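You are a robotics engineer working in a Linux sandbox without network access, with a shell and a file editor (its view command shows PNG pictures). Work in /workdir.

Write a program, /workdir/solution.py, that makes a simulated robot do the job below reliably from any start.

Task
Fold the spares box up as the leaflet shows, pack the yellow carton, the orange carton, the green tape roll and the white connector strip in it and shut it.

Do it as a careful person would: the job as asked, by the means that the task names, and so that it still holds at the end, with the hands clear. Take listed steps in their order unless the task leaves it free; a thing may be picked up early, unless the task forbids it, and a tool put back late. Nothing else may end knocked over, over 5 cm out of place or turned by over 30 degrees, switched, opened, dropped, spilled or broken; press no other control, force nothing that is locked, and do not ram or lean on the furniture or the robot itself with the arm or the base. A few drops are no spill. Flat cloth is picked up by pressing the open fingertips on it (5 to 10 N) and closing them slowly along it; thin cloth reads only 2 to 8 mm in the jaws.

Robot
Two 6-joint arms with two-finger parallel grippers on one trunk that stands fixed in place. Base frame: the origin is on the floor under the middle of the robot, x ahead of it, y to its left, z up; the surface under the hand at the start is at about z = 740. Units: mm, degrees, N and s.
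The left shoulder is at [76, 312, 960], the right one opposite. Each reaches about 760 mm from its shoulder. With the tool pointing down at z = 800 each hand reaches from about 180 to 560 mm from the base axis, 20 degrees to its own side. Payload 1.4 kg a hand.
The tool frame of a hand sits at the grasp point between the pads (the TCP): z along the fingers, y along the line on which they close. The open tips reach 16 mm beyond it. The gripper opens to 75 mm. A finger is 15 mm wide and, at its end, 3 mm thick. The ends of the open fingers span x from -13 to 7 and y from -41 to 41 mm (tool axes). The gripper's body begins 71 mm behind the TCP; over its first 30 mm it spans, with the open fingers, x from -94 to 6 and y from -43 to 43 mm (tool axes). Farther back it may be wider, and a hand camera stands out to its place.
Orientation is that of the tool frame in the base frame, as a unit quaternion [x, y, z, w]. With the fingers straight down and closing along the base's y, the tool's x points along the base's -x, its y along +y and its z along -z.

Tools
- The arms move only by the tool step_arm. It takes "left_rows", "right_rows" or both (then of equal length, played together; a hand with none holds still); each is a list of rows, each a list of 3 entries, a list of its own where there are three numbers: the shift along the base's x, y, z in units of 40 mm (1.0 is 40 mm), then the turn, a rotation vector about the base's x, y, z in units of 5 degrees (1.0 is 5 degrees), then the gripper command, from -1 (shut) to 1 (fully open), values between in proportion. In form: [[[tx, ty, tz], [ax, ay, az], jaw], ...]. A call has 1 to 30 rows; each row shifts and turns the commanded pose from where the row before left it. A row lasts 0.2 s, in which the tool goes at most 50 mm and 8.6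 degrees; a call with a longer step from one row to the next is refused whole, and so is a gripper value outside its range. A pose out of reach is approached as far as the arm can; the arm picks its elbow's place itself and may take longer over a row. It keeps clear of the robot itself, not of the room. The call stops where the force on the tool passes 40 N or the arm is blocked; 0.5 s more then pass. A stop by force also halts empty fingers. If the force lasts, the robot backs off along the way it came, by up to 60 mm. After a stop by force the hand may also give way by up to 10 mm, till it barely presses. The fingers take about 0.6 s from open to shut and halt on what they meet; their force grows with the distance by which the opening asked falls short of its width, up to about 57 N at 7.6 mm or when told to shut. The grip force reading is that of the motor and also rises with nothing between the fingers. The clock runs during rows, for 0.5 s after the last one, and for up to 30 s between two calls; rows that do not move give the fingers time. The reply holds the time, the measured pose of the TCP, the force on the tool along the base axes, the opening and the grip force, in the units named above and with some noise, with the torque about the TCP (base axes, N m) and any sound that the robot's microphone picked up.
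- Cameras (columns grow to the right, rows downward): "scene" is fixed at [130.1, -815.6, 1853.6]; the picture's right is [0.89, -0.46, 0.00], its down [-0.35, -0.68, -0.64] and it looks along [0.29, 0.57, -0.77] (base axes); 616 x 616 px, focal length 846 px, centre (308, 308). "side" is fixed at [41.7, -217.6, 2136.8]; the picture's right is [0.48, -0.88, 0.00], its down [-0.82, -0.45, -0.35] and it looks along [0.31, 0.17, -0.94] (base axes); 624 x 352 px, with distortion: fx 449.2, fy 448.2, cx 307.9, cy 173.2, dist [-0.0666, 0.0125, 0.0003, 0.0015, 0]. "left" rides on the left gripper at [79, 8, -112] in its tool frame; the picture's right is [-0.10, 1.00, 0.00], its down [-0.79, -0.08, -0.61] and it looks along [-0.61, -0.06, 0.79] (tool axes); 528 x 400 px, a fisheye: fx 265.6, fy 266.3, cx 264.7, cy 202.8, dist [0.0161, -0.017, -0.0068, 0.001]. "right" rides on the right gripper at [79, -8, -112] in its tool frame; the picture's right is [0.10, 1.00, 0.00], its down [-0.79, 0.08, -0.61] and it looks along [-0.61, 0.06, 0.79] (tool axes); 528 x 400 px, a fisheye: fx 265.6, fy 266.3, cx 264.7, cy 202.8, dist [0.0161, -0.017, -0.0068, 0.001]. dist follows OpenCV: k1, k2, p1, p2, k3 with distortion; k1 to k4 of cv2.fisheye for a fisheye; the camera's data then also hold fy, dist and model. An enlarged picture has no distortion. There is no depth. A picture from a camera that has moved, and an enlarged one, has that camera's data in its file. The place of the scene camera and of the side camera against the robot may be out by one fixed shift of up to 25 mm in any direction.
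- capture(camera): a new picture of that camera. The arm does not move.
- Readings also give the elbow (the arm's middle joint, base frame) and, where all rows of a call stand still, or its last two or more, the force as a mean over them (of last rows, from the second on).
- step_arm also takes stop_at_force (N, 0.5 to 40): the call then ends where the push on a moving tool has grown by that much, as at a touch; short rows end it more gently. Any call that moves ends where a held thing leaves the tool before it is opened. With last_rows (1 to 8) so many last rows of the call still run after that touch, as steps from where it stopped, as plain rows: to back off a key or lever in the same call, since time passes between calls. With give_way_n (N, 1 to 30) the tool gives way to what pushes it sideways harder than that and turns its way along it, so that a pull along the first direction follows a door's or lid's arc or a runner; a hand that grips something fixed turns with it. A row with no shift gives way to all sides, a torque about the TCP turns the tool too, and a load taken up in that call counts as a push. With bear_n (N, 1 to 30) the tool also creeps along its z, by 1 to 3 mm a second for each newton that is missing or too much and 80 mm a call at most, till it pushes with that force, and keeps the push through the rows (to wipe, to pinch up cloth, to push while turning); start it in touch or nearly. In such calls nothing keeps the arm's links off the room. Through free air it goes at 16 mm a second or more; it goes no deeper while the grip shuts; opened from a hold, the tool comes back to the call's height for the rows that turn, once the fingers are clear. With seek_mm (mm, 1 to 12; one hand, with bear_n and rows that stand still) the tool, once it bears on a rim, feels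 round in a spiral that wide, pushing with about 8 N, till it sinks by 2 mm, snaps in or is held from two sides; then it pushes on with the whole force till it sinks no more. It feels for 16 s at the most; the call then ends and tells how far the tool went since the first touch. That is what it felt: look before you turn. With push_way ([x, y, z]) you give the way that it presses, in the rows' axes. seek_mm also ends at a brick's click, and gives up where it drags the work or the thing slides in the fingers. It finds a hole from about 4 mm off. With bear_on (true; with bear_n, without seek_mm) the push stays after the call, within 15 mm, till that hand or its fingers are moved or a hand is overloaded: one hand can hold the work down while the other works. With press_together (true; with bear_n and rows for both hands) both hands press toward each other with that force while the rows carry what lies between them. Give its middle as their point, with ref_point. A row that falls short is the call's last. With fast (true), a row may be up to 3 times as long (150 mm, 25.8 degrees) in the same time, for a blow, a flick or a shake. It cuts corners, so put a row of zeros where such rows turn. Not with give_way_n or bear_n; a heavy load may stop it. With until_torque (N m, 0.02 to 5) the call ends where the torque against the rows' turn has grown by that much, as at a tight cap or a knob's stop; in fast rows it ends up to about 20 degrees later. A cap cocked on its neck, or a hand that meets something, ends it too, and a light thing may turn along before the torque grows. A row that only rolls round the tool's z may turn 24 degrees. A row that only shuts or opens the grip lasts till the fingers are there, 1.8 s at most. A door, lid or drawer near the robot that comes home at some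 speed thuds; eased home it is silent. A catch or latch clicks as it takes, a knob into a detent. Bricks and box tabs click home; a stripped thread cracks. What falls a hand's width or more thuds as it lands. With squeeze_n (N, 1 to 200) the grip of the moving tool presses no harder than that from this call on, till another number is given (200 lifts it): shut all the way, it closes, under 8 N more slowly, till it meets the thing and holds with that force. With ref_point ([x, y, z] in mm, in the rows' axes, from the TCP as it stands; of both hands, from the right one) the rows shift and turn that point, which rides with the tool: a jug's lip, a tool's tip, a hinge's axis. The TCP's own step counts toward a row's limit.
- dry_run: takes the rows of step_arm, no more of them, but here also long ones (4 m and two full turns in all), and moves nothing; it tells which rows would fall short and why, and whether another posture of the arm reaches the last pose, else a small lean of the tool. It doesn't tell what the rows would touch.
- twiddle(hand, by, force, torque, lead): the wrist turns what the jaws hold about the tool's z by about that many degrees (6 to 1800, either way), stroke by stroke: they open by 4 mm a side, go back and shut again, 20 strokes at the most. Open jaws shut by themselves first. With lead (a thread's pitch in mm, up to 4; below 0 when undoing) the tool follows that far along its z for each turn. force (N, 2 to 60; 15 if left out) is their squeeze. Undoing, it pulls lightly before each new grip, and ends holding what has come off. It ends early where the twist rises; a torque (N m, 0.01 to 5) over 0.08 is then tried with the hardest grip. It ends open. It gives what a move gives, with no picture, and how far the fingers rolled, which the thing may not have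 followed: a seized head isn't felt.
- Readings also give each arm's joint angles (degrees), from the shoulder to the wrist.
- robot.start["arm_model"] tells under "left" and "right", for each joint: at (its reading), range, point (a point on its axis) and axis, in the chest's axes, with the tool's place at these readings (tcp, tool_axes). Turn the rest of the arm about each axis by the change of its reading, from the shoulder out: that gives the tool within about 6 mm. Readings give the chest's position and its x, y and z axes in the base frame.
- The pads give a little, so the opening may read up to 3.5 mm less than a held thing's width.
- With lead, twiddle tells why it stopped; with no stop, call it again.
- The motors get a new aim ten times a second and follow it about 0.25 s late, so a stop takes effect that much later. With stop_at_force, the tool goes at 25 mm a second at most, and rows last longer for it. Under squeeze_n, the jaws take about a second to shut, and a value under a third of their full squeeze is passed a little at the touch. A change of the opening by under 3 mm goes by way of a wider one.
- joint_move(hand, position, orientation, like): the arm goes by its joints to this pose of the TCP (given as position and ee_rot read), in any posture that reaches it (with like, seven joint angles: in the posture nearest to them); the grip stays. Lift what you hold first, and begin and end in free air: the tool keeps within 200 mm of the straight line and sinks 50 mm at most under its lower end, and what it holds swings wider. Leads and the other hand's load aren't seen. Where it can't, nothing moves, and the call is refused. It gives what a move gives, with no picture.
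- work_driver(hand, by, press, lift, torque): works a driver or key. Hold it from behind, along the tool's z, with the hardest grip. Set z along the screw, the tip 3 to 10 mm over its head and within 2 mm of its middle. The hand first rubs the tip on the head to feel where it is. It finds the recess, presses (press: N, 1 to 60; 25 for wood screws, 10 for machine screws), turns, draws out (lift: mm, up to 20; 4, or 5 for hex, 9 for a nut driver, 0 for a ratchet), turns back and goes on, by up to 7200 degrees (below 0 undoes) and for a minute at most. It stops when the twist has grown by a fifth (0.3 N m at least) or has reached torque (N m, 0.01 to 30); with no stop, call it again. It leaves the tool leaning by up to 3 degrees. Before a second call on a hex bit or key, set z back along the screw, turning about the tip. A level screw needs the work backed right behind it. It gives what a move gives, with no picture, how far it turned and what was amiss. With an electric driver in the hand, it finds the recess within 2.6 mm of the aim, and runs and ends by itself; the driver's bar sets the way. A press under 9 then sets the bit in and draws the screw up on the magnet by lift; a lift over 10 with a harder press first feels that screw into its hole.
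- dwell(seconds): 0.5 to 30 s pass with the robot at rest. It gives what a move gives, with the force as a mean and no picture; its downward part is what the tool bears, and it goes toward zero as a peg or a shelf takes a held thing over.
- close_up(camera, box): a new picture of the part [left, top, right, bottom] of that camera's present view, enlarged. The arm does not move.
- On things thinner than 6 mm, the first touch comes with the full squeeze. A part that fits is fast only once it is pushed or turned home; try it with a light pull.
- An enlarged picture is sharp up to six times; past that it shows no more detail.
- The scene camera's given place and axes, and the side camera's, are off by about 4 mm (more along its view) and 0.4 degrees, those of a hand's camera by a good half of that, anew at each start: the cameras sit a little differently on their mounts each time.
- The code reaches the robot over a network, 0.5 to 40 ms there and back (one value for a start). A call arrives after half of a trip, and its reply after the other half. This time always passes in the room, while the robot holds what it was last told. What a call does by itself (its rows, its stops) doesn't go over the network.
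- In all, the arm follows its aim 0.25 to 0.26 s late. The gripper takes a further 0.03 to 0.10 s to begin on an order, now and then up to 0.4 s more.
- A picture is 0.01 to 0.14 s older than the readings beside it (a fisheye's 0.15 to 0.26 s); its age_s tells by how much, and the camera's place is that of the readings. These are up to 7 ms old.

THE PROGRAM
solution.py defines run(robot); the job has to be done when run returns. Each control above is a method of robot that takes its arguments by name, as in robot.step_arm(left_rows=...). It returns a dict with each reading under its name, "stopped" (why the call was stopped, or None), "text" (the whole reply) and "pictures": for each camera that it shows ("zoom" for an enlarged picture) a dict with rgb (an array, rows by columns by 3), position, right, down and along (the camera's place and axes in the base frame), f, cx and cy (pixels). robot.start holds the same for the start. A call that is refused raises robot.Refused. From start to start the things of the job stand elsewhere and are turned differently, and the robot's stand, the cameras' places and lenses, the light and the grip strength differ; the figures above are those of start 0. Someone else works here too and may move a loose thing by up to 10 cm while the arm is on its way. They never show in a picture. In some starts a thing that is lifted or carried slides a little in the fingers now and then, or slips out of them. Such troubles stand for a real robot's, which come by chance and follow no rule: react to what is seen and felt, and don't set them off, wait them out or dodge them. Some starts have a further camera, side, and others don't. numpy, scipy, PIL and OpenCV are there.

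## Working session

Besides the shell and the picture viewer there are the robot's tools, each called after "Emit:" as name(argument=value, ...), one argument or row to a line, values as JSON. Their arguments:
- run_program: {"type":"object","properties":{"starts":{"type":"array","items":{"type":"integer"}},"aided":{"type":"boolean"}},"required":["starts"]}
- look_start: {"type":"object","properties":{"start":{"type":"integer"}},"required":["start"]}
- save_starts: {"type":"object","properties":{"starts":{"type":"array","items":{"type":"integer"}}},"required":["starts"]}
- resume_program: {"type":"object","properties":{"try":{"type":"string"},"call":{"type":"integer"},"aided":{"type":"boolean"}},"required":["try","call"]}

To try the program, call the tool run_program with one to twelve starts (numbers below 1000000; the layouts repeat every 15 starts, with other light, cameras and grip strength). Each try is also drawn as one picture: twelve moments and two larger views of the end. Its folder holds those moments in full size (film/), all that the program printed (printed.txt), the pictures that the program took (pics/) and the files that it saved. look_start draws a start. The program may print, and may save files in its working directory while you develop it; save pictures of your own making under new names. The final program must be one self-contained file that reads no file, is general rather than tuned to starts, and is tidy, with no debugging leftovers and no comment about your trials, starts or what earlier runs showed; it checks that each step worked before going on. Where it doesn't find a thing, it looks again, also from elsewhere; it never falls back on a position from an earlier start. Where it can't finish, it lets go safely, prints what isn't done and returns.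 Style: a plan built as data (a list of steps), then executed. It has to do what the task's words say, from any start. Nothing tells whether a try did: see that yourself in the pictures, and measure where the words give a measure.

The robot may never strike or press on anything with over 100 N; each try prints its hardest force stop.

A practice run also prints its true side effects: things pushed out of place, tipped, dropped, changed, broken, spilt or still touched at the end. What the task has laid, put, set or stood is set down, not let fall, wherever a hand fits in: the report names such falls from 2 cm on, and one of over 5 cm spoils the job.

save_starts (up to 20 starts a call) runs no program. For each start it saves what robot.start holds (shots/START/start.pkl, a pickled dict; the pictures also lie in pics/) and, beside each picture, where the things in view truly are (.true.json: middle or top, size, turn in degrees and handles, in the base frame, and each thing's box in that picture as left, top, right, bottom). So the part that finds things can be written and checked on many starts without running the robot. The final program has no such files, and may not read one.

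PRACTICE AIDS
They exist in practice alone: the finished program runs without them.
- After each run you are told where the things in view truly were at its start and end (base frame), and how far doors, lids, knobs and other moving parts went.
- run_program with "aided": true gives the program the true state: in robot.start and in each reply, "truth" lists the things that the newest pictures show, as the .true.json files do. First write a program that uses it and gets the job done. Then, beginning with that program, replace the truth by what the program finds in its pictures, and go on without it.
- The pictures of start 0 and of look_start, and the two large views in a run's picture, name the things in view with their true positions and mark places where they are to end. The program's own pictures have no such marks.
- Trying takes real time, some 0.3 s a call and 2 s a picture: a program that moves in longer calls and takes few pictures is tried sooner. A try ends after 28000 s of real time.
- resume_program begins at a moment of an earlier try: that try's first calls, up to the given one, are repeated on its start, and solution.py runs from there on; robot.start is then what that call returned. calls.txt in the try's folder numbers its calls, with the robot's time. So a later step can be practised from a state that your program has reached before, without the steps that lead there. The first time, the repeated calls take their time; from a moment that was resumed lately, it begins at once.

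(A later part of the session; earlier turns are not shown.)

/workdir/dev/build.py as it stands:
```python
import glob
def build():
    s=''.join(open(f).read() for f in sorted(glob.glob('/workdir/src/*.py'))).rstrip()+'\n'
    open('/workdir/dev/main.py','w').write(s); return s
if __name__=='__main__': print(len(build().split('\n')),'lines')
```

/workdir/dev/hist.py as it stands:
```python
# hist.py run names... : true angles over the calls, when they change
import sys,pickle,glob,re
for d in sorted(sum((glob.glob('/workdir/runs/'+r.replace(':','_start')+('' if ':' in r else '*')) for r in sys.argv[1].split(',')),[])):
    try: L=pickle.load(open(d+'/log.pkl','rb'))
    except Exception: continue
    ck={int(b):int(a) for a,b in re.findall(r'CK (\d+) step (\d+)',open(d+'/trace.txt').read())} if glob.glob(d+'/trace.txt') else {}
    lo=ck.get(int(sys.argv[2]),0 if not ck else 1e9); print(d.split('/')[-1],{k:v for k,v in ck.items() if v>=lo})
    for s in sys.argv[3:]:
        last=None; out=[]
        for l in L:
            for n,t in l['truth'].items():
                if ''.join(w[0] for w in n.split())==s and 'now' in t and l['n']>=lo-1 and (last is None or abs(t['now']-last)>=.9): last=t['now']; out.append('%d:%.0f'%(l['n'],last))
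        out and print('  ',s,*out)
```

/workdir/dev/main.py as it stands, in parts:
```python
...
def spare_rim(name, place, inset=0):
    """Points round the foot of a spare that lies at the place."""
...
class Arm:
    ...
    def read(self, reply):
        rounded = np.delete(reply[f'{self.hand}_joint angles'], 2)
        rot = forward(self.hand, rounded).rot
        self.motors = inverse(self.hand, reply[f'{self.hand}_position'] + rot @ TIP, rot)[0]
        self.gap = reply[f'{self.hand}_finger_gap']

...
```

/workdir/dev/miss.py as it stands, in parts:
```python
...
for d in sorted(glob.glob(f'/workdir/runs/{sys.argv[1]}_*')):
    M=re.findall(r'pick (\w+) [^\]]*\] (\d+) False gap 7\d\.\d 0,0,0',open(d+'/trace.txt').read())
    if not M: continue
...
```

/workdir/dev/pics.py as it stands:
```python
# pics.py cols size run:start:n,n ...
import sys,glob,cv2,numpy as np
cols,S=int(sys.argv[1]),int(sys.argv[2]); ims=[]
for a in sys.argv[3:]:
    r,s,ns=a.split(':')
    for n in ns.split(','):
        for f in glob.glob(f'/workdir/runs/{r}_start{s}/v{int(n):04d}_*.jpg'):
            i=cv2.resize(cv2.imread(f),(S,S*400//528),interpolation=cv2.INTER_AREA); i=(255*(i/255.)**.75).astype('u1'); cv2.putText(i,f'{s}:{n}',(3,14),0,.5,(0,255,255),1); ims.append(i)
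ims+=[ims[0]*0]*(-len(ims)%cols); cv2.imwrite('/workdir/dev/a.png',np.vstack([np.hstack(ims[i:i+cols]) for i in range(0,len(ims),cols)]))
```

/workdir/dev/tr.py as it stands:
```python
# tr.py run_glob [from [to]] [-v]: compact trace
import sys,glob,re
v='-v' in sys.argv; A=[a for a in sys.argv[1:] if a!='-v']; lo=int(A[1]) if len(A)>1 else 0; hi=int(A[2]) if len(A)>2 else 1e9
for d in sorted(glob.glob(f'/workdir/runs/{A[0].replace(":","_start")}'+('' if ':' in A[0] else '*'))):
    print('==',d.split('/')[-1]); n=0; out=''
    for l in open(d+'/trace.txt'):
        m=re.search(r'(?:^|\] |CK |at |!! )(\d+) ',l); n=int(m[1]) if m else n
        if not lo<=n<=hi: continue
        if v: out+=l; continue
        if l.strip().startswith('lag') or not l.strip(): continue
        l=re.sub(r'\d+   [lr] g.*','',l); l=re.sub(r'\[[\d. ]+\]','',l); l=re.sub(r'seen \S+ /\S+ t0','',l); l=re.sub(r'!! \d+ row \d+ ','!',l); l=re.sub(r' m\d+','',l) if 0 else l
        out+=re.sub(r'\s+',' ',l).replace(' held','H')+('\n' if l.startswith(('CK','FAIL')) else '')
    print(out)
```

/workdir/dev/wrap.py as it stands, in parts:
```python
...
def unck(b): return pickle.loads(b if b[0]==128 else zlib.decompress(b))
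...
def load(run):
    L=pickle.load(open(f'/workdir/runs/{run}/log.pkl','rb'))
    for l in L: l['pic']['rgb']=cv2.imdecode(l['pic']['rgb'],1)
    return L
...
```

```bash
cd /workdir/dev; python3 tr.py 119:83 780 1400 | cut -c1-400; python3 hist.py 119:83 10 bw l lf llw rlw | cut -c1-700; cat wrap.py
```

```text
== 119_start83
[r pick orang t0 l12 s0] 783 True gap 28.8 0,0,0 / 305,-2,58 z810 t2 -> box 36,-28,0 791 468,-388,-1 / 444,-393,-1 z752 t0 CK 793 step 9 
[r slide 352,-180,0 m20]  NOFIT 800  NOFIT 800 800 l=0/? [l bw m45] 829 bw=17/? l=13/11 lf=59/60 CK 829 step 10 
[l bw m27] 886 bw=77/86 l=90/80 lf=85/89 [l bw m27] 936 bw=46/51 l=72/56 lf=83/-2 [l bw m27] 987 bw=42/? l=55/56 lf=86/-1 [l bw m27] 1038 bw=39/? l=44/49 lf=85/-3 [l bw m27] 1090 bw=39/? l=45/50 lf=85/-3 FAILED at 1090 the lid does not stay folded 
1095 bw=38/? l=46/50 lf=85/-3 [l bw m27] 1147 bw=45/? l=60/58 lf=85/-4 [l bw m27] 1198 bw=45/? l=64/57 lf=84/-4 [l bw m27] 1249 bw=34/? l=67/57 lf=86/-4 [l bw m27] 1307 bw=44/? l=66/57 lf=85/-4 [l bw m27]  NOFIT 1358  NOFIT 1358 1358 bw=58/? l=55/58 lf=82/-4 FAILED at 1358 the lid does not stay folded 
 NOFIT 1364  NOFIT 1364 1366 bw=57/? l=55/58 lf=82/-4 
119_start83 {10: 829}
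   bw 865:91 886:86 936:51 964:85 992:51 1016:85 1043:43 1067:85 1150:38 1175:85 1203:51 1227:85 1254:40 1285:85 1312:53 1336:86 1371:53 1395:85 1423:41 1455:85 1488:53 1518:85 1597:51 1621:85 1655:51 1679:85
   l 829:11 865:60 886:80 914:70 934:56 964:72 985:56 1016:72 1036:56 1038:49 1067:71 1088:56 1090:50 1124:71 1145:57 1152:46 1175:73 1196:57 1227:73 1247:57 1254:55 1285:71 1305:57 1336:77 1356:58 1395:74 1416:57 1418:48 1455:74 1476:58 1518:73 1540:57 1570:74 1590:57 1621:75 1642:57 1679:75 1700:57
   lf 829:60 886:89 914:75 934:-2 1036:-3 1336:-6 1356:-4 1570:-8 1590:-4 1621:-7 1642:-4 1679:-7 1700:-4
   llw 829:92 886:91 1175:89 1356:88
   rlw 829:91 886:90 1175:89 1305:88
import sys,pickle,os,time,zlib
sys.path.insert(0,'/workdir/dev')
import main
from main import *
np.set_printoptions(precision=1,suppress=True,linewidth=200)
LASTV=[0]; LOG=[]; CK={}; TR={}; FRESH={}
short=lambda n:''.join(w[0] for w in n.split())
def note(r):
    if 'truth' in r:
        FRESH.clear(); FRESH.update({t['name'].replace('spares box ',''):t for t in r['truth']}); TR.update(FRESH)
_call=Cell.call
def call(s,name,**k):
    F0=getattr(s,'F',None); r=_call(s,name,**k); s.n=getattr(s,'n',0)+1; note(r); s.last=r if name!='capture' and name!='close_up' else None; s.last and s.last.pop('pictures',0); s.F={h:np.array(r[h+'_force']) for h in SIDE} if 'left_force' in r else F0
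    if name in('capture','close_up'): s.lastpic=r['pictures'].get(k['camera'])
    else:
        x=[l for l in r['text'].split('\n') if not l.startswith(('left_','right_','chest','time')) and 'joints allow' not in l and 'stops so far' not in l and 'stopped in' not in l]
        if x or r['stopped']: print('   !!',s.n,(r['stopped'] or '').replace('stopped in ','').replace(' hand)',')').split(';')[0].split('(the read')[0].replace('the force on the tool passed its limit at','force')[:70],x or '',*((F0[s.holder],s.F[s.holder]) if s.holder and r['stopped'] else ()))
    return r
Cell.call=call
def draw(rgb,B,v,S=1):
    im=cv2.resize(rgb[...,::-1],None,fx=S,fy=S,interpolation=cv2.INTER_CUBIC); B.aim(v); o=B.outline(v)
    if len(o.panel):
        f=v.edge_strength(o,1).max(1)>.09
        for p,k in zip(o.pixels,f): cv2.circle(im,tuple(int(x) for x in ((p+.5)*S-.5)*16),20,(255,255,0) if k else (0,0,255),-1,cv2.LINE_AA,4)
    return im
_pic=Cell.picture
def picture(s,h):
    v=LASTV[0]=_pic(s,h); v.n=s.n; v.pic=s.lastpic; del s.lastpic
    if not MOCK: LOG.append(dict(n=s.n,pic=dict(v.pic,rgb=cv2.imencode('.png',v.pic['rgb'])[1]),hand=h,motors=v.motors,way=v.way,belief=pickle.dumps(s.belief),truth=dict(FRESH)))
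    return v
Cell.picture=picture
_upd=Belief.update; MOCK=[]
def update(s,v,loose=(),share=.5):
    if MOCK: return True
    ok=_upd(s,v,loose,share); LOG and LOG[-1].update(loose=loose)
    if hasattr(v,'n'):
        cv2.imwrite(f'v{v.n:04d}_{v.hand[0]}.jpg',draw(v.pic['rgb'],s,v)); s.sup=s.support(v).sum(1)
        if not ok: print('   NOFIT',v.n,s.sup)
    return ok
Belief.update=update
_shows=Belief.shows; _agr=Belief.agreement
Belief.shows=lambda s,*a:bool(MOCK) or _shows(s,*a)
Belief.agreement=lambda s,v:0 if MOCK else _agr(s,v)
def ckpt(c,tag=''):
    r=c.robot; c.robot=None; CK[c.n]=zlib.compress(pickle.dumps((c,TR)),1); c.robot=r; tag is None or (print('CK',c.n,tag) if not MOCK else print('|'+tag[5:]+'|',end=' '))
def unck(b): return pickle.loads(b if b[0]==128 else zlib.decompress(b))
def begin(robot,run=None,n=None):
    if run:
        import glob; old=pickle.load(open((glob.glob(f'/workdir/runs/{run}/ck.pkl')+glob.glob(f'/workdir/runs/{run}*/ck.pkl'))[0],'rb')); CK.update({k:v for k,v in old.items() if k<=n}); c,t=unck(old[n]); TR.update(t); c.robot=robot; c.belief.heeded=np.ones(15,bool); c.earlier=getattr(c,'earlier',None); c.letdowns=getattr(c,'letdowns',Counter()); c.overviews=getattr(c,'overviews',Counter()); c.handled=getattr(c,'handled',set(c.packed)); [setattr(a,'goal',a.goal._replace(lever=np.zeros(3))) for a in c.arms.values()]
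    else: c=Cell(robot); c.n=0
    robot.cell=c; note(robot.start); return c
def end(): pickle.dump(CK,open('ck.pkl','wb')); pickle.dump(LOG,open('log.pkl','wb'))
def state(c,t='',names=None):
    B=c.belief; b=FRESH.get('spares box')
    print(c.n,t,'%d,%d,%d'%tuple(B.place.round()),'/%d,%d,%d t%d'%(*b['centre'][:2],b['yaw'],b['tilt']) if b else '',' '.join('%s=%d/%s'%(short(n),round(B.angle(n)),'%d'%round(FRESH[n]['now']) if n in FRESH else '?') for n in (names or PANELS) if names or abs(B.angle(n))>3 or abs(FRESH.get(n,{}).get('now',0))>3),getattr(B,'sup',''))
def shot(c,tag,P=None,rad=170,cam='scene'):
    if MOCK: return
    import mot
    if cam in SIDE:
        v=_pic(c,cam); del c.lastpic; c.belief.aim(v); q=v.project(P); k=rad*266/length(P-v.eye)
        try: r=c.call('close_up',camera=cam,box=[int(x) for x in np.clip([q[0]-k,q[1]-k,q[0]+k,q[1]+k],0,[528,400]*2)]); cv2.imwrite(f'v{c.n:04d}_s{tag}.jpg',r['pictures']['zoom']['rgb'][...,::-1])
        except c.robot.Refused: print('no view',q)
        return
    p=c.fixed[cam]; P=np.r_[c.belief.place[:2],770] if P is None else P
    r=c.call('close_up',camera=cam,box=[int(x) for x in mot.zbox(p,P,rad)]); cv2.imwrite(f'v{c.n:04d}_s{tag}.jpg',r['pictures']['zoom']['rgb'][...,::-1])
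def load(run):
    L=pickle.load(open(f'/workdir/runs/{run}/log.pkl','rb'))
    for l in L: l['pic']['rgb']=cv2.imdecode(l['pic']['rgb'],1)
    return L
VERB=[0]
_follow=Cell.follow
def follow(s,h,legs,place):
    out=[]
    def spy():
      for leg in legs:
        yield leg
        a=s.arms[OTHER[h] if leg.helping else h]; d=(a.pose().tip-a.goal.tip)@rz(place[2]); gf=s.last[a.hand+'_gripper_force'] if s.last else 0
        if VERB[0]>1 and not MOCK:
            seen={}
            for cam in VERB[1:] or ['scene']: shot(s,cam[:2],np.r_[place[:2],790]+rz(place[2])[:,1]*AT[0],VERB[0],cam); seen.update(FRESH)
            FRESH.update(seen)
        if leg.pause!=SETTLE and (VERB[0] or leg.pause): out.append('g%.0f%s%s'%(a.gap,'/%.0fN'%gf if VERB[0] else '','(%d,%d,%d)'%tuple(d.round())+('F%d,%d,%d'%tuple((a.goal.force@rz(place[2])).round()) if 'most' in leg.options else '') if VERB[0] else '')+''.join(' %s%.0f'%(short(n),FRESH[n]['now']) for n in getattr(s,'watch',[]) if n in FRESH)+(' T%d'%FRESH['spares box']['tilt'] if FRESH.get('spares box',{}).get('tilt',0)>2 else ''))
    try: _follow(s,h,spy(),place)
    finally: MOCK or print(s.n,' ',h[0],' | '.join(out),end='\n' if VERB[0] else ' ')
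Cell.follow=follow; AT=[0]
_co=Cell._carry_out
NCO=[99999]
def co(s,ch,goal=None):
    NCO[0]-=1
    if NCO[0]<0: raise StopIteration
    s.watch=list(ch.way.folds); s.watch=LID[:3] if 'lid' in s.watch else FRONT+SIDES if len(s.watch)==2 and 'wall top' in ch.way.moves else FRONT[:3] if set(FRONT[:3])&set(s.watch) else s.watch
    print('[%s %s m%.0f%s]'%(ch.hand[0],short(next(iter(ch.way.folds))) if goal is None else 'slide %d,%d,%d'%tuple(goal),ch.way.merit,' held' if ch.hold else ''),end=' '); r=_co(s,ch,goal); MOCK or ckpt(s,None); return r
Cell._carry_out=co
_insp=Cell.inspect
def inspect(s,h):
    _insp(s,h)
    if not MOCK: state(s,'seen',getattr(s,'watch',0) or ['lid']); v=LASTV[0]; cv2.imwrite(f'v{v.n:04d}_{h[0]}.jpg',draw(v.pic['rgb'],s.belief,v))
Cell.inspect=inspect
_look=Cell.look
Cell.look=lambda s,*a,**k:bool(MOCK) or _look(s,*a,**k)
def fmt(p): return ','.join('%d'%x for x in np.round(p))
def tp(n): return fmt([*TR[n]['centre'][:2],TR[n]['yaw']])+' z%d t%d'%(TR[n]['centre'][2],TR[n].get('tilt',0)) if n in FRESH else '?'
_pu=main.pick_up
def pu(c,g):
    print('[%s pick %s t%d l%d s%d]'%(g.hand[0],g.name[:5],*g[2:]),end=' '); r=_pu(c,g); MOCK or print(c.n,r,'gap',c.arms[g.hand].gap,fmt(c.loose.get(g.name,[0]*3)),'/',tp(g.name),end=' '); return r
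main.pick_up=pu
_sd=main.set_down
def sd(c,g,goal,box):
    print('->','box' if box else 'table',fmt(goal),end=' '); r=_sd(c,g,goal,box)
    if MOCK: SIM[g.name]=(np.array(goal,float),box)
    else: print(c.n,fmt(c.belief.place*box+rz(c.belief.place[2]*box)@goal),'/',tp(g.name),'' if r else 'LOST')
    return r
main.set_down=sd; SIM={}
_rec=main.recover
def rec(c):
    print('\nFAILED at',c.n,sys.exc_info()[1])
    if STOP or MOCK: raise StopIteration
    _rec(c)
main.recover=rec; STOP=[]
def quiet(robot,*a,**k):
    import contextlib,traceback
    with open('trace.txt','w') as f, contextlib.redirect_stdout(f):
        try: go(robot,*a,**{'verb':{i:[1] for i in range(20)},**k})
        except Exception: print('UNDONE crash',traceback.format_exc()[-600:].replace('\n','|'))
    T=open('trace.txt').read(); print(re.findall(r'CK \d+ step \d+',T)[-1:],*re.findall(r'(?:FAILED|UNDONE).*',T),sep='\n')
def go(robot,run=None,n=None,last=99,verb={},first=None):
    c=begin(robot,run,n); t=time.time()
    if not run: c.fixed={k:{a:b for a,b in v.items()} for k,v in robot.start['pictures'].items() if k in('scene','side')}; c.step=0
    if first is not None: c.step=first
    try:
        for k in range(c.step,min(last+1,len(PLAN))):
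            VERB[:]=verb.get(k,[0]); r=attempt(c,PLAN[k]); c.step=k+1
            if r: print('UNDONE',k,r); break
            if k==0 and not MOCK: state(c,'survey',['lid']); print({n[0]:fmt(p) for n,p in c.loose.items()})
            ckpt(c,'step %d'%k+(' %.0fs'%(time.time()-t) if MOCK else '')); t=time.time()
    except StopIteration: pass
    finally: end()
    return c
def sync(c,sp=1.5):
    if MOCK: return
    for n in list(PANELS)[1:]:
        if n in FRESH: c.belief._reset(6+NUMBER[n],FRESH[n]['now'],sp)
def cheat():
    def look(s,h,loose=(),astray=0):
        v=s.picture(h); sync(s); LOG and LOG[-1].update(all=dict(TR)); s.belief.update(v); LOG and LOG[-1].update(loose=loose); return True
    Cell.look=look
def why(c,hand,way,place):
    fr=panel_frames(place,c.belief.angles); out=[]; now={}
    for leg in way.legs:
        h=OTHER[hand] if leg.helping else hand
        for p in ([leg.poses[0]] if h not in now else [])+[leg.poses[-1]]:
            p=placed(p,place); q,m=inverse(h,p.tip,p.rot); b=now[h]=arm_balls(h,q,p.gap); body=b[b[:,3]>6]; o=np.array([n not in way.touches for n in PANELS])
            pc=np.where(o,panel_clearance(fr,b[b[:,2]>758]),99); lim=np.minimum(q-JOINT_LOW,JOINT_HIGH-q)
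            d={('q%d'%(lim.argmin()+1) if lim.min()==m else 'far'):m,'shelf':shelf_clearance(b),'obst':c.room_round(b,c.loose),'edge':c.table.margin(b[b[:,2]<749])-3,'table':(body[:,2]-body[:,3]).min()-740,short(list(PANELS)[pc.argmin()]):pc.min()}
            if len(now)>1: d['arms']=clearance(*now.values())
            k=min(d,key=d.get); out.append('%s:%s%d'%(h[0],k+'=',d[k]))
    return ' '.join(out)

EACH={}
_work=Arm.work
def work(a,*p,**k):
    try: _work(a,*p,**k)
    finally:
        c=a.cell
        if EACH and not MOCK and getattr(c,'watch',0):
            place=c.belief.place; gf=c.last[a.hand+'_gripper_force'] if c.last else 0; d=(a.pose().tip-a.goal.tip)@rz(place[2]); EACH['k']=EACH.get('k',0)+1
            if EACH['k']>0 and EACH['k']%EACH.get('every',1)==0:
                shot(c,'e',np.r_[place[:2],790]+rz(place[2])[:,1]*AT[0],110,EACH['cam'])
                g=(a.goal.tip+a.goal.rot@a.goal.lever-np.r_[place[:2],740])@rz(place[2])
                print(c.n,'@%s'%fmt(g[1:]),'g%.0f/%.0f'%(a.gap,gf),'d'+fmt(d),'F'+fmt(a.goal.force@rz(place[2])),' '.join('%s%.0f'%(short(n),FRESH[n]['now']) for n in c.watch if n in FRESH))
Arm.work=work

_rs=Arm.restart
def rs(a,gap):
    if hasattr(a,'aim') and not MOCK and a.cell.holder!=a.hand and abs(a.aim-a.motors).max()>2.5: print('      lag',a.hand[0],fmt(a.aim-a.motors),'mm',fmt(forward(a.hand,a.aim).tip-forward(a.hand,a.motors).tip),'q',fmt(a.motors),'g%.0f/%.0f'%(a.gap,gap))
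    _rs(a,gap)
Arm.restart=rs
```

```bash
cd /workdir/dev; python3 tr.py 119:83 829 940 -v | cut -c1-900; ls ../runs/119_start83/ | grep -E 'v0(8[2-9]|9[0-4])'; python3 pics.py 2 528 119:83:865,886,914,934; for s in 78 79 80 85; do python3 tr.py 119:$s 0 9999 -v | tail -5 | cut -c1-900; done
```

```text
== 119_start83
829 seen 349,-179,-3 /338,-178,-3 t0 bw=17/? l=13/11 lf=59/60 [303.5 342.5]
CK 829 step 10
[l bw m27] 883   l g0/44N(-3,0,-4) l11 lf60 | g0/42N(-3,-2,-2) l11 lf60 | g0/42N(-3,3,-5) bw38 l21 | g0/41N(-2,0,2)F0,-2,1 bw91 l29 | g23/0N(-1,1,-4) bw48 l14 | g22/0N(-2,4,-2)F0,-2,0 bw91 l28 | g74/0N(3,-3,4)F0,-4,-1 bw91 l59 lf59 | g74/1N(4,-2,2) bw91 l60 lf59 | g40/0N(-1,1,-2) bw91 l60 lf59 | g40/0N(-2,-2,-1) bw90 l65 lf63 | g74/0N(7,1,1) bw91 l66 lf67 | g40/2N(0,11,4)F0,3,0 bw86 l78 lf131 | g53/3N(4,-4,2) bw86 l78 lf134 | g22/0N(-4,1,-3) bw86 l80 lf89 | g22/0N(-10,-1,29) bw86 l80 lf88 | g52/0N(-1,0,-5) bw86 l80 lf88 | g22/0N(-3,1,-1) bw86 l80 lf89
886 seen 351,-188,-3 /337,-186,-4 t0 bw=77/86 l=90/80 lf=85/89 [46.  52.4]
[l bw m27] 931   l g0/44N(-2,-2,-4) l80 lf89 | g56/0N(-3,0,0) bw68 l53 | g56/0N(-2,0,1) bw70 l58 | g56/0N(0,0,1)F0,-1,0 bw89 l60 lf75 | g74/0N(0,0,0)F-1,0,-1 bw87 l67 lf75 | g74/1N(2,-1,-2) bw86 l70 lf75 | g40/0N(-1,2,0) bw86 l70 lf75 | g40/0N(0,-1,-2) bw86 l70 lf75 | g74/0N(3,-2,2) bw86 l69 lf76 | g40/2N(0,9,5)F0,2,1 bw86 l77 lf131 | g53/1N(2,-3,1) bw86 l78 lf137 | g22/0N(-4,0,-3) bw86 l79 lf78 | g22/0N(-7,-1,-1) bw88 l92 lf-28 | g52/0N(1,0,-4) bw88 l93 lf-29 | g22/0N(-1,0,-1) bw85 l74 lf-2
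936 seen 347,-200,-3 /335,-198,-4 t0 bw=46/51 l=72/56 lf=83/-2 [ 75.5 112.1]

v0829_l.jpg
v0832_r.jpg
v0834_l.jpg
v0865_r.jpg
v0886_l.jpg
v0889_r.jpg
v0891_l.jpg
v0914_r.jpg
v0934_l.jpg
v0936_l.jpg
v0939_r.jpg
v0941_l.jpg
[r bw m20] 743   r g0/35N(3,-3,-4) l11 lf61 | g0/36N(3,-2,-3) l11 lf61 | g0/36N(3,4,-2) bw50 l24 | g0/36N(-3,1,2)F0,-2,1 bw91 l22 | g17/0N(-1,0,2) bw53 l14 | g17/0N(1,3,0)F-1,-3,0 bw90 l20 | g74/0N(-3,-4,2)F-1,-5,-1 bw91 l61 lf60 | g74/1N(-5,1,1) bw90 l58 lf60 | g40/0N(2,7,-1) bw90 l57 lf60 | g40/0N(5,-2,-3) bw90 l66 lf64 | g74/0N(1,2,-2) bw90 l68 lf62 | g40/2N(0,3,3)F-1,5,1 bw87 l85 lf116 | g69/3N(-4,10,-1) bw87 l85 lf103 | g22/0N(4,5,-1) bw87 l86 lf91 | g22/0N(4,2,-7) bw88 l95 lf85 | g68/0N(0,1,-2) bw88 l95 lf85 | g22/0N(5,2,-9) bw88 l95 lf85
746 seen 447,2,179 /449,-5,178 t0 bw=76/? l=106/95 lf=85/85 [114.  117.4]
CK 746 step 11
CK 747 step 12

816   r g0/39N(1,0,-5) l14 lf57 | g0/35N(2,1,-2) l14 lf57 | g0/35N(2,5,-2) bw39 l28 | g0/35N(-3,-2,7)F0,-3,2 bw90 l26 | g19/0N(3,0,3) bw48 l17 | g19/0N(0,3,-2)F0,-3,1 bw90 l23 | g74/0N(-1,-4,4)F0,-5,-2 bw90 l59 lf56 | g74/1N(-2,1,2) bw90 l57 lf56 | g40/0N(0,5,-1) bw90 l57 lf56 | g40/1N(4,-4,1) bw90 l64 lf61 | g74/0N(-5,3,2) bw90 l65 lf62 | g40/1N(3,1,0)F-1,5,-1 bw87 l86 lf109 | g58/3N(-2,8,-2) bw87 l85 lf97 | g22/0N(4,3,-1) bw87 l86 lf91 | g22/0N(3,1,-2) bw88 l94 lf86 | g58/0N(4,-1,-5) bw88 l94 lf86 | g22/0N(2,-1,-2) bw88 l94 lf86
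819 seen 417,83,184 /430,73,-177 t0 bw=75/88 l=106/94 lf=85/86 [ 89.5 100.3]
CK 819 step 11
CK 820 step 12

[l bw m27] 788   l g0/42N(-3,-2,-2) l9 lf61 | g0/41N(-3,-1,-2) l9 lf61 | g0/42N(-1,3,-3) bw42 l17 | g0/42N(0,-1,5)F0,-2,2 bw91 l24 | g22/0N(-2,1,-2) bw48 l10 | g22/0N(0,3,1)F1,-3,0 bw90 l21 | g74/0N(2,-4,3)F1,-5,-1 bw91 l58 lf60 | g74/1N(4,0,0) bw91 l58 lf60 | g40/0N(3,1,-2) bw90 l57 lf60 | g40/1N(-2,-5,-2) bw90 l65 lf61 | g74/0N(2,5,-2) bw90 l66 lf67 | g40/1N(-1,3,1)F1,5,0 bw86 l84 lf114 | g52/2N(0,5,-2) bw87 l85 lf110 | g22/0N(0,-1,-3) bw87 l86 lf91 | g22/0N(-3,-3,11) bw87 l89 lf90 | g51/0N(-1,0,-3) bw87 l89 lf90 | g22/0N(0,-3,-3) bw87 l88 lf90
792 seen 398,-117,-1 /395,-105,1 t0 bw=75/87 l=99/88 lf=85/90 [56.5 59.1]
CK 792 step 11
CK 793 step 12

[l bw m27] 678   l g0/43N(-2,-1,0) l9 lf61 | g0/44N(-6,2,-4) l9 lf61 | g0/44N(-3,5,-4) bw41 l18 | g0/44N(-1,2,1)F0,-3,1 bw91 l27 | g22/0N(-1,4,-2) bw48 l12 | g22/0N(-3,5,-3)F1,-4,-1 bw91 l24 | g74/1N(1,-2,6)F0,-5,-1 bw91 l54 lf60 | g74/1N(2,-2,4) bw91 l55 lf60 | g40/0N(-1,3,3) bw90 l55 lf60 | g40/0N(-3,-2,0) bw90 l65 lf64 | g74/0N(3,2,0) bw90 l66 lf68 | g41/1N(-1,-2,-1)F1,5,-2 bw87 l89 lf99 | g52/2N(-3,6,-5) bw87 l89 lf104 | g22/0N(-3,2,1) bw87 l88 lf90 | g23/1N(-5,-1,-1) bw88 l95 lf85 | g52/0N(-2,3,-4) bw88 l95 lf85 | g22/0N(-1,0,3) bw88 l95 lf85
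681 seen 329,-162,4 /332,-153,4 t0 bw=77/88 l=104/95 lf=85/85 [104.5 106.1]
CK 681 step 11
CK 682 step 12
```

```bash
cd /workdir; cat src/50*
```

```text
# ---------------------------------------------------------------- moving the arms

# A true fingertip pose with the jaws' gap, the force to press with, and the point at which
# that force acts, from the middle of the fingertips in the tool's axes.
Pose = namedtuple('Pose', 'tip rot gap force lever', defaults=(np.zeros(3), np.zeros(3)))
Row = namedtuple('Row', 'entries aim gap number')
AIM_LOW, AIM_HIGH = JOINT_LOW + (0.5, 0.5, 16, 0.5, 0.5, 0.5), JOINT_HIGH - 0.5
LEAST_JAW_STEP = 3.05
FULL = {'squeeze_n': 200}


def between(first, second, part):
    rot = turn(rotvec(second.rot @ first.rot.T) * part) @ first.rot
    return Pose(*(a + (b - a) * part for a, b in zip(first, second)))._replace(rot=rot)


def placed(pose, place):
    """A pose of the box frame in the base frame."""
    rot = rz(place[2])
    return Pose(rot @ pose.tip + (place[0], place[1], TABLE), rot @ pose.rot, pose.gap,
                rot @ pose.force, pose.lever)


def drawn_back(pose, distance):
    """The pose moved back along the fingers."""
    return pose._replace(tip=pose.tip - distance * pose.rot[:, 2])


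def pose_balls(hand, pose):
    return arm_balls(hand, inverse(hand, pose.tip, pose.rot)[0], pose.gap)


def bearing(hand, point):
    """Direction in which a point lies from the arm's first joint."""
    return atan(point[1] - 300 * SIDE[hand], point[0] - 60)


def raised(hand, pose, height):
    """The pose at least so high over the table, leaning out as far as the arm needs."""
    tip = np.array([*pose.tip[:2], max(pose.tip[2], TABLE + height)])
    axis = rz(bearing(hand, tip))[:, 1]
    for lean in sorted(range(-60, 41, 4), key=abs):
        rot = turn(axis * lean) @ pose.rot
        q, margin = inverse(hand, tip, rot)
        if margin > 5 and shelf_clearance(arm_balls(hand, q, pose.gap)) > 8:
            return Pose(tip, rot, pose.gap)
    raise Failed(f'the {hand} hand cannot rise over {tip.round()}')


class Arm:
    """Drives one soft arm along true poses, making up for its errors and its friction."""

    def __init__(self, cell, hand, reply):
        self.cell, self.hand = cell, hand
        self.way = np.zeros(6)
        self.read(reply)
        self.restart(self.gap)

    def read(self, reply):
        rounded = np.delete(reply[f'{self.hand}_joint angles'], 2)
        rot = forward(self.hand, rounded).rot
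        self.motors = inverse(self.hand, reply[f'{self.hand}_position'] + rot @ TIP, rot)[0]
        self.gap = reply[f'{self.hand}_finger_gap']

    def restart(self, gap):
        """After a stop the robot aims at the pose that it has got to."""
        self.aim, self.last_turn = self.motors.copy(), self.motors.copy()
        self.trim, self.asked_gap = np.zeros(6), gap
        self.goal = self.pose()._replace(gap=gap)

    def resume(self):
        """A stop of the other hand ends this hand's push too, so take it up again."""
        goal = self.goal
        self.restart(self.asked_gap)
        if goal.force.any():
            self.move(goal)

    def joints(self):
        chain = forward(self.hand, self.motors)
        return self.motors + self.cell.belief.joint_error(self.hand, chain, self.way)

    def pose(self):
        return Pose(*forward(self.hand, self.joints())[:2], self.gap)

    def balls(self):
        return arm_balls(self.hand, self.joints(), self.gap)

    def _aim_for(self, pose):
        """Motor aim that brings the hand to the pose, coming from the pose before."""
        q, margin = inverse(self.hand, pose.tip, pose.rot)
        if margin < -1:
            raise Failed(f'{pose.tip.round()} is out of the {self.hand} hand\'s reach')
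        chain, error = forward(self.hand, q), self.cell.belief.joint_error
        step = q - error(self.hand, chain, 0) - self.last_turn
        step[abs(step) < 0.12] = 0
        self.trim *= np.exp(-abs(step) / 3) * (step * self.way >= 0)
        self.way = np.where(step != 0, np.sign(step), self.way)
        self.last_turn += step
        load = joint_torques(chain, pose.tip + pose.rot @ pose.lever, pose.force)
        return (q - error(self.hand, chain, self.way) + self.way * JOINT_FRICTION + self.trim
                + load / JOINT_STIFFNESS)

    def _rows(self, aims):
        """Rows that lead through (motor aim, gap) pairs, each with where it leaves the arm."""
        before, asked = self.aim, self.asked_gap
        for number, (aim, gap) in enumerate(aims + aims[-1:]):
            aim = np.clip(aim, AIM_LOW, AIM_HIGH)
            if abs(gap - asked) > LEAST_JAW_STEP or gap in (0, JAW_OPEN):
                asked = gap
            start, end = forward(self.hand, before), forward(self.hand, aim)
            count = 1 + int(max(length(end.tip - start.tip) / 44,
                                length(rotvec(end.rot @ start.rot.T)) / 8))
            for q in np.linspace(before, aim, count + 1)[1:]:
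                end = forward(self.hand, q)
                shift = end.tip - start.tip - (end.rot - start.rot) @ TIP
                entries = [(shift / 40).tolist(), (rotvec(end.rot @ start.rot.T) / 5).tolist(),
                           float(np.clip(2 * asked / JAW_OPEN - 1, -1, 1))]
                yield Row(entries, q, asked, min(number, len(aims) - 1))
                start = end
            before = aim

    def _play(self, aims, options):
        """Send (motor aim, gap) pairs to the robot. Gives how many were done before any stop."""
        rows = list(self._rows(aims))
        while rows:
            sent = [row.entries for row in rows[:30]]
            reply = self.cell.call('step_arm', **{f'{self.hand}_rows': sent}, **options)
            cut = (re.search(r'row (\d+)', reply['stopped'] or '')
                   or re.search(r'as the arm can: row (\d+)', reply['text']))
            count = min(int(cut[1]), len(sent)) if cut else len(sent)
            _, self.aim, self.asked_gap, done = rows[count - 1]
            if reply['stopped']:
                self.restart(self.asked_gap)
                self.cell.arms[OTHER[self.hand]].resume()
                return done
            rows = rows[count:]
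        return len(aims)

    def _steps(self, poses, speed, spin):
        """The way from the present goal through the poses, one pose for each row."""
        steps = []
        for start, pose in zip((self.goal, *poses), poses):
            seconds = max(length(pose.tip - start.tip) / speed,
                          length(rotvec(pose.rot @ start.rot.T)) / spin,
                          length(pose.force - start.force) / 25)
            count = max(1, math.ceil(seconds / 0.2 - 1e-6))
            steps += [between(start, pose, i / count) for i in range(1, count)] + [pose]
        return steps

    def move(self, *poses, speed=120, spin=30, jolts=0, **options):
        """Go through the poses on straight lines, going on after so many stops at most.

        The robot takes a wrist that bends far within one call for a blocked arm, so the load
        is raised over several calls. Gives False if the robot stopped short of the last pose.
        """
        while poses and jolts >= 0:
            poses = self._steps(poses, speed, spin)
            bends = [np.cross(pose.force, pose.rot[:, 2]) for pose in (self.goal, *poses)]
            count = next((i for i in range(1, len(poses)) if length(bends[i + 1] - bends[0]) > 5),
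                         len(poses))
            aims = [(self._aim_for(pose), pose.gap) for pose in poses[:count]]
            self.goal = poses[count - 1]
            done = self._play(aims, options)
            jolts -= done < count
            poses = poses[done:]
        return not poses

    def work(self, *poses, **options):
        """Move in touch with something, where a short jolt may stop the robot."""
        if not self.move(*poses, jolts=5, **options):
            raise Failed(f'the {self.hand} hand met too much force')

    def shortfall(self):
        """The force that would bring the point that presses onto its goal."""
        chain = forward(self.hand, self.joints())
        point, goal = (p.tip + p.rot @ self.goal.lever for p in (chain, self.goal))
        levers = np.cross(chain.axes, point - chain.points)
        return np.linalg.solve(levers.T / JOINT_STIFFNESS @ levers * RAD / 1000, goal - point)

    def drive(self, *poses, most, **options):
        """Go through the poses one by one, adding the force that it takes to keep to them."""
        added = self.goal.force - poses[0].force
        for pose in poses:
            self.work(pose._replace(force=pose.force + added), **options)
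            added = added + 0.7 * self.shortfall()
            added *= min(1, most / (length(added) + 1e-9))

    def settle(self, tolerance=1.2):
        """Creep onto the goal in free air."""
        for _ in range(3):
            if length(self.pose().tip - self.goal.tip) < tolerance:
                return
            miss = inverse(self.hand, self.goal.tip, self.goal.rot)[0] - self.joints()
            miss[abs(miss) < (0.08, 0.08, 0.1, 0.15, 0.2, 0.5)] = 0
            aim, way = self.aim, self.way
            self._aim_for(self.goal)
            self.way = np.where(miss != 0, np.sign(miss), way)
            self.trim = np.zeros(6)
            plain = self._aim_for(self.goal)
            self.trim = np.where(self.way == way, aim + miss - plain, -0.15 * self.way * JOINT_FRICTION)
            self._play([(plain + self.trim, self.goal.gap)] * 2, {})

    def route(self, pose, height):
        """Poses that lead over everything on the table to the given one."""
        ends = [raised(self.hand, end, height) for end in (self.goal, pose)]
        root = np.array([60, 300 * SIDE[self.hand], TABLE + height + 150])
        need = min(5, *(self.cell.room_for(self.hand, end) - 3 for end in ends))
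        for detour in ([], [end._replace(tip=0.7 * end.tip + 0.3 * root) for end in ends], [self.rest_pose()]):
            with contextlib.suppress(Failed):
                stops = [raised(self.hand, stop, height) for stop in (ends[0], *detour, ends[1])]
                joints = [inverse(self.hand, stop.tip, stop.rot)[0] for stop in stops]
                path = [raised(self.hand, Pose(*forward(self.hand, q)[:2], pose.gap), height)
                        for first, second in zip(joints, joints[1:])
                        for q in np.linspace(first, second, 2 + int(abs(second - first).max() / 6))[1:]]
                if all(self.cell.room_for(self.hand, step) >= need for step in path):
                    return [ends[0], *path, pose]
        raise Failed(f'no clear way for the {self.hand} hand')

    def travel(self, pose, height=0):
        path = self.route(pose, max(height, self.cell.safe_height()))
        if not self.move(*path, speed=200, spin=38):
            raise Failed(f'the {self.hand} hand was stopped on its way')
        true_aim = self.motors + self.way * JOINT_FRICTION
        if abs(true_aim - self.aim).max() > 2:
            self.aim = true_aim
            self.move(pose)

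    def visit(self, pose, height, on_the_way=0):
        """Go to a pose at that height to look from there. False if there is no room or no way."""
        try:
            pose = raised(self.hand, pose, height)
            self.route(pose, max(on_the_way, self.cell.safe_height()))
        except Failed:
            return False
        if roomy := self.cell.room_for(self.hand, pose) > 5:
            self.travel(pose, on_the_way)
        return roomy

    def rest_pose(self):
        return Pose(np.array([300.0, 340 * SIDE[self.hand], 950]), DOWN, self.goal.gap)

    def park(self):
        if length(self.goal.tip - self.rest_pose().tip) > 5:
            self.travel(self.rest_pose())

    def withdraw(self):
        """End any push, open the jaws a little and back away."""
        loose = self.pose()._replace(gap=min(self.gap + 20, JAW_OPEN))
        with contextlib.suppress(Failed):
            self.move(loose, loose, drawn_back(loose, 50), speed=60, jolts=3, **FULL)
        self.park()
```

View /workdir/dev/a.png

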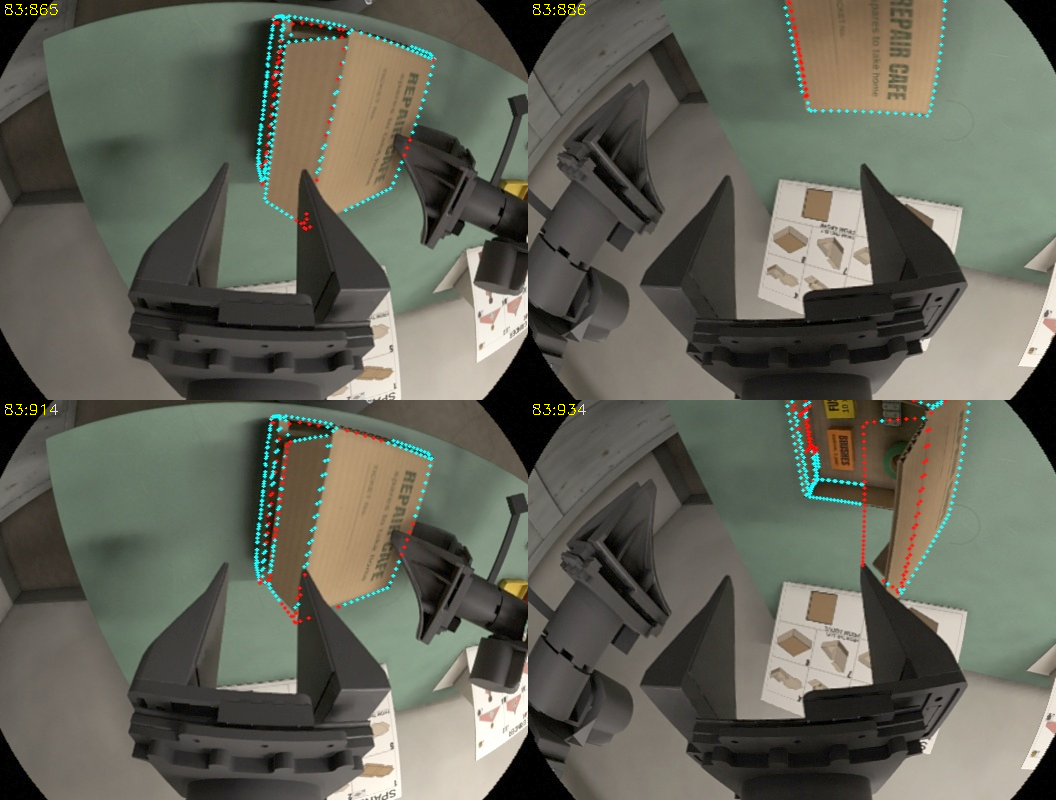

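```bash
cd /workdir/dev; cat sp.py; python3 sp.py 119 | cut -c1-300; python3 tr.py 119:83 690 795 | cut -c1-1500;  python3 tr.py 119:80 0 9999 | grep -E 'pick' | cut -c1-1500
```

```text
# sp.py runs... : spare finder against the truth; odd crops in a.png
import sys,glob; sys.path.insert(0,'/workdir/dev')
import build; build.build()
from wrap import *
crops=[]; N=[0,0,0]; E=[]
def crop(l,q,t):
    im=cv2.copyMakeBorder(l['pic']['rgb'][...,::-1],60,60,60,60,0); x,y=np.clip(q,0,(527,399)).astype(int); c=im[y:y+120,x:x+120].copy(); cv2.putText(c,t,(1,10),0,.36,(0,255,255)); crops.append(c)
for pat in sys.argv[1:]:
  for run in sorted(glob.glob(f'/workdir/runs/{pat}*')):
    run=os.path.basename(run); L=load(run); ck=pickle.load(open(f'/workdir/runs/{run}/ck.pkl','rb')); B0=unck(ck[min(ck)])[0].belief if ck else None; del ck
    for l in L:
        B=pickle.loads(l['belief']); B=B0 if not B.place.any() else B
        if B is None or not l['truth']: continue
        v=View(l['pic'],l['hand'],l['motors'],l['way']); B.aim(v)
        for n in SPARES:
            t=l['truth'].get(n); hit=False
            for q,p in find_spare(v,n):
                if q<=3: continue
                if t and length(p[:2]-t['centre'][:2])<35: hit=True; N[0]+=1; E.append(p[:2]-t['centre'][:2])
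                else: N[1]+=1; crop(l,v.project(np.array([*p[:2],750])),'F%s %s:%d q%d'%(n[0],run[:3],l['n'],q))
            if t and not hit:
                r=v.project(spare_rim(n,[*t['centre'][:2],t['yaw']])+(t['centre'][2]-740)*UP)
                if t['centre'][2]<756 and v.sample(v.clear,r[None]).min()>.9 and length(v.eye-t['centre'])<330: N[2]+=1; crop(l,r.mean(0),'m%s %s:%d'%(n[0],run[:3],l['n']))
print('hits,false,missed',N,np.std(E,0))
crops=sorted(crops,key=lambda c:0)[:60]; crops+=[crops[0]*0]*(-len(crops)%12)
cv2.imwrite('/workdir/dev/a.png',np.vstack([np.hstack(crops[i:i+12]) for i in range(0,len(crops),12)]))
hits,false,missed [2565, 5, 238] [8.5 6.6]
== 119_start83
[l pick green t180 l34 s0] 691 False gap 35.2 0,0,0 / 567,122,-8 z749 t0 !(left): theH thing left the tool FAILED at 692 the left hand was stopped on its way 
698 lf=60/?  NOFIT 701 [l pick green t150 l24 s0] 710 True gap 48.0 0,0,0 / 559,126,-7 z806 t1 -> table 315,0,60 717 315,0,60 / 305,4,-134 z749 t0 [r pick green t150 l0 s0] 729 False gap 66.4 0,0,0 / 269,44,-135 z749 t0 NOFIT 731  NOFIT 733 [r pick green t300 l0 s0] 742 True gap 47.0 0,0,0 / 261,62,-136 z809 t1 -> box 36,46,330 751 468,-311,330 / 455,-314,29 z752 t0 [l pick orang t0 l46 s0] 763 True gap 29.0 0,0,0 / 631,167,-138 z801 t1 -> table 315,0,240 771 315,0,240 / 306,4,60 z749 t0  NOFIT 773 [r pick orang t0 l12 s0] 783 True gap 28.8 0,0,0 / 305,-2,58 z810 t2 -> box 36,-28,0 791 468,-388,-1 / 444,-393,-1 z752 t0 CK 793 step 9 

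[r pick green t90 l0 s0] 543 False gap 74.8 0,0,0 / 311,117,-114 z749 t0 [r pick green t210 l0 s0] 554 True gap 47.6 0,0,0 / 326,96,-112 z801 t1 -> box -36,46,60 562 397,-218,60 / 396,-212,-154 z752 t0 [l pick yello t0 l0 s0] 577 True gap 33.2 0,0,0 / 393,271,-92 z811 t0 -> table 350,105,0 584 350,105,0 / 342,115,-180 z749 t0 [r pick yello t270 l24 s0] 596 False gap 72.5 0,0,0 / 419,83,178 z749 t0 [r pick yello t90 l24 s0] 606 True gap 51.7 0,0,0 / 420,65,175 z804 t2 -> box -36,-38,0 613 400,-304,0 / 399,-314,179 z752 t0 [l pick white t0 l24 s0] 629 True gap 19.2 0,0,0 / 499,225,39 z808 t1 -> table 350,105,0 636 350,105,0 / 342,114,0 z748 t0 [r pick white t180 l12 s0] 647 True gap 19.5 0,0,0 / 352,107,1 z810 t1 -> box 36,46,180 655 470,-220,180 / 465,-210,1 z751 t0 [l pick orang t270 l34 s0] 671 True gap 56.5 0,0,0 / 595,150,75 z804 t2 -> table 350,105,0 677 350,105,0 / 345,111,1 z749 t0 [r pick orang t0 l12 s0] 688 True gap 29.1 0,0,0 / 356,105,2 z812 t1 -> box 36,-28,0 696 468,-297,0 / 464,-290,2 z752 t0 CK 698 step 9 
```

```bash
cd /workdir/dev; export OMP_NUM_THREADS=1 OPENBLAS_NUM_THREADS=1; ls ../runs/119_start80 | grep -v '^v0'; cat > pk.py <<'EOF'
# pk.py runs: packed places goal / believed / true in the box frame
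import sys,glob; from wrap import *
E=[];G=[]
for pat in sys.argv[1:]:
  for d in sorted(glob.glob(f'/workdir/runs/{pat}*')):
    T=open(d+'/trace.txt').read(); m=re.findall(r'CK (\d+) step 9',T)
    if not m: continue
    c,tr=unck(pickle.load(open(d+'/ck.pkl','rb'))[int(m[-1])]); b=tr['spares box']; out=[]
    goals={a:np.array(eval(g)) for a,g in re.findall(r'pick (\w+) [^\[]*?-> box (\S+)',T)}
    for n,p in c.packed.items():
        t=tr[n]; w=np.r_[np.subtract(t['centre'][:2],b['centre'][:2]),t['yaw']-b['yaw']]@rz(b['yaw']); r=spare_rim(n,w); rb=spare_rim(n,p); g=goals.get(n[:5],p)
        E.append((p-w)[:2]); G.append((w-g)[:2])
        out.append('%s %s u%d/%d v%d/%d'%(n[0],fmt(g),abs(rb[:,0]).max(),abs(r[:,0]).max(),rb[:,1].min(),r[:,1].min()))
    print(d[-11:],' | '.join(out))
E=np.array(E);G=np.array(G); print('seen-true',E.mean(0),E.std(0),abs(E).max(0),'true-goal',G.mean(0),G.std(0),abs(G).max(0))
EOF
python3 pk.py 118 119
```

```text
calls.txt
ck.pkl
film
film.png
log.pkl
pics
printed.txt
solution.py
trace.txt
118_start60 o 18,34,0 u55/53 v9/8 | w -48,34,270 u54/53 v2/0 | y 36,-28,0 u45/47 v-49/-46 | g -36,-28,60 u62/60 v-51/-49
118_start61 g -36,46,120 u53/56 v25/20 | o -36,-28,0 u67/68 v-43/-40 | y 36,-38,180 u71/68 v-58/-57 | w 36,46,0 u68/66 v36/35
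118_start63 g 36,46,240 u63/64 v23/23 | y 36,-28,90 u54/55 v-56/-54 | o -36,-28,0 u67/64 v-50/-48 | w -36,46,0 u68/67 v36/37
118_start64 o 36,-28,180 u62/62 v-42/-43 | g 36,46,240 u55/55 v25/23 | y -36,-28,180 u68/67 v-44/-42 | w -36,46,180 u62/60 v33/32
118_start67 g -36,46,150 u56/60 v14/11 | w -36,-38,0 u77/75 v-49/-49 | y 36,-28,0 u51/50 v-45/-43 | o 36,34,0 u60/59 v21/22
118_start68 w -36,46,30 u65/69 v22/24 | y 36,-38,0 u62/62 v-54/-53 | o -36,-28,0 u66/66 v-42/-41 | g 36,46,300 u58/56 v30/27
118_start69 g -36,46,240 u59/62 v22/25 | y -36,-28,150 u65/64 v-61/-61 | o 6,38,90 u20/20 v9/5 | w 36,-38,0 u66/66 v-50/-52
118_start70 g -36,46,300 u59/61 v18/21 | w -36,-38,0 u68/70 v-51/-48 | y 36,-28,0 u49/47 v-47/-46 | o 18,34,60 u44/45 v3/2
118_start71 y 36,-38,180 u60/59 v-58/-59 | o -36,34,0 u75/75 v22/17 | g 36,46,120 u57/56 v29/25 | w -36,-28,0 u72/72 v-35/-35
118_start72 o 36,46,180 u62/59 v40/39 | g -36,46,300 u59/59 v21/20 | y -36,-28,270 u54/54 v-61/-57 | w 36,-18,120 u65/64 v-48/-43
118_start73 o 36,-28,180 u69/69 v-47/-44 | y -36,46,180 u64/62 v24/23 | g 36,46,210 u56/58 v22/19 | w -36,-38,0 u79/77 v-49/-49
118_start74 w -36,-38,0 u72/71 v-51/-50 | g -36,46,240 u59/63 v22/22 | y 36,-28,0 u52/51 v-48/-47 | o 36,34,0 u57/55 v19/17
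119_start75 y 36,-28,0 u52/50 v-45/-45 | w -48,34,270 u56/57 v2/0 | o -36,-28,0 u75/75 v-42/-42 | g 36,34,0 u58/58 v2/-1
119_start77 g -36,46,240 u59/62 v32/27 | o -36,-28,0 u69/69 v-42/-43 | y 36,-38,180 u60/58 v-62/-60 | w 36,46,0 u55/53 v35/35
119_start78 o 36,-28,180 u67/68 v-43/-41 | w -36,46,0 u67/66 v31/32 | y -36,-38,180 u64/62 v-58/-57 | g 36,46,120 u61/62 v24/23
119_start79 y -36,-38,180 u70/62 v-57/-60 | o 36,-28,180 u58/59 v-40/-43 | g -36,46,120 u64/62 v35/34 | w 18,34,180 u48/49 v34/32
119_start80 y -36,-38,0 u63/62 v-73/-72 | w 36,46,180 u62/61 v37/38 | g -36,46,60 u57/60 v27/20 | o 36,-28,0 u60/58 v-47/-47
119_start81 y -36,34,90 u52/52 v0/6 | o 18,34,120 u51/49 v2/1 | g 36,-28,90 u63/60 v-50/-52 | w -18,-18,210 u45/46 v-42/-42
119_start83 y -36,-28,0 u73/72 v-41/-43 | w -36,34,0 u76/74 v21/20 | o 36,-28,0 u55/53 v-44/-44 | g 36,46,330 u60/57 v28/26
119_start85 g -36,46,300 u59/64 v22/24 | y -36,-38,180 u67/64 v-58/-52 | w 36,46,0 u60/60 v31/34 | o 18,6,0 u44/43 v-4/-4
119_start88 o 36,-28,180 u65/66 v-52/-47 | y -36,-38,180 u65/64 v-57/-55 | g 36,46,210 u53/54 v19/19 | w -36,46,0 u72/70 v36/38
119_start89 g -36,46,60 u53/58 v26/24 | y -36,-28,180 u67/68 v-44/-43 | w 36,-38,180 u62/61 v-46/-47 | o 36,34,0 u53/52 v17/17
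seen-true [0.3 0.3] [2.  2.3] [7.7 7.2] true-goal [-2.8 -0.5] [4.9 4.1] [14.6 16.4]
```

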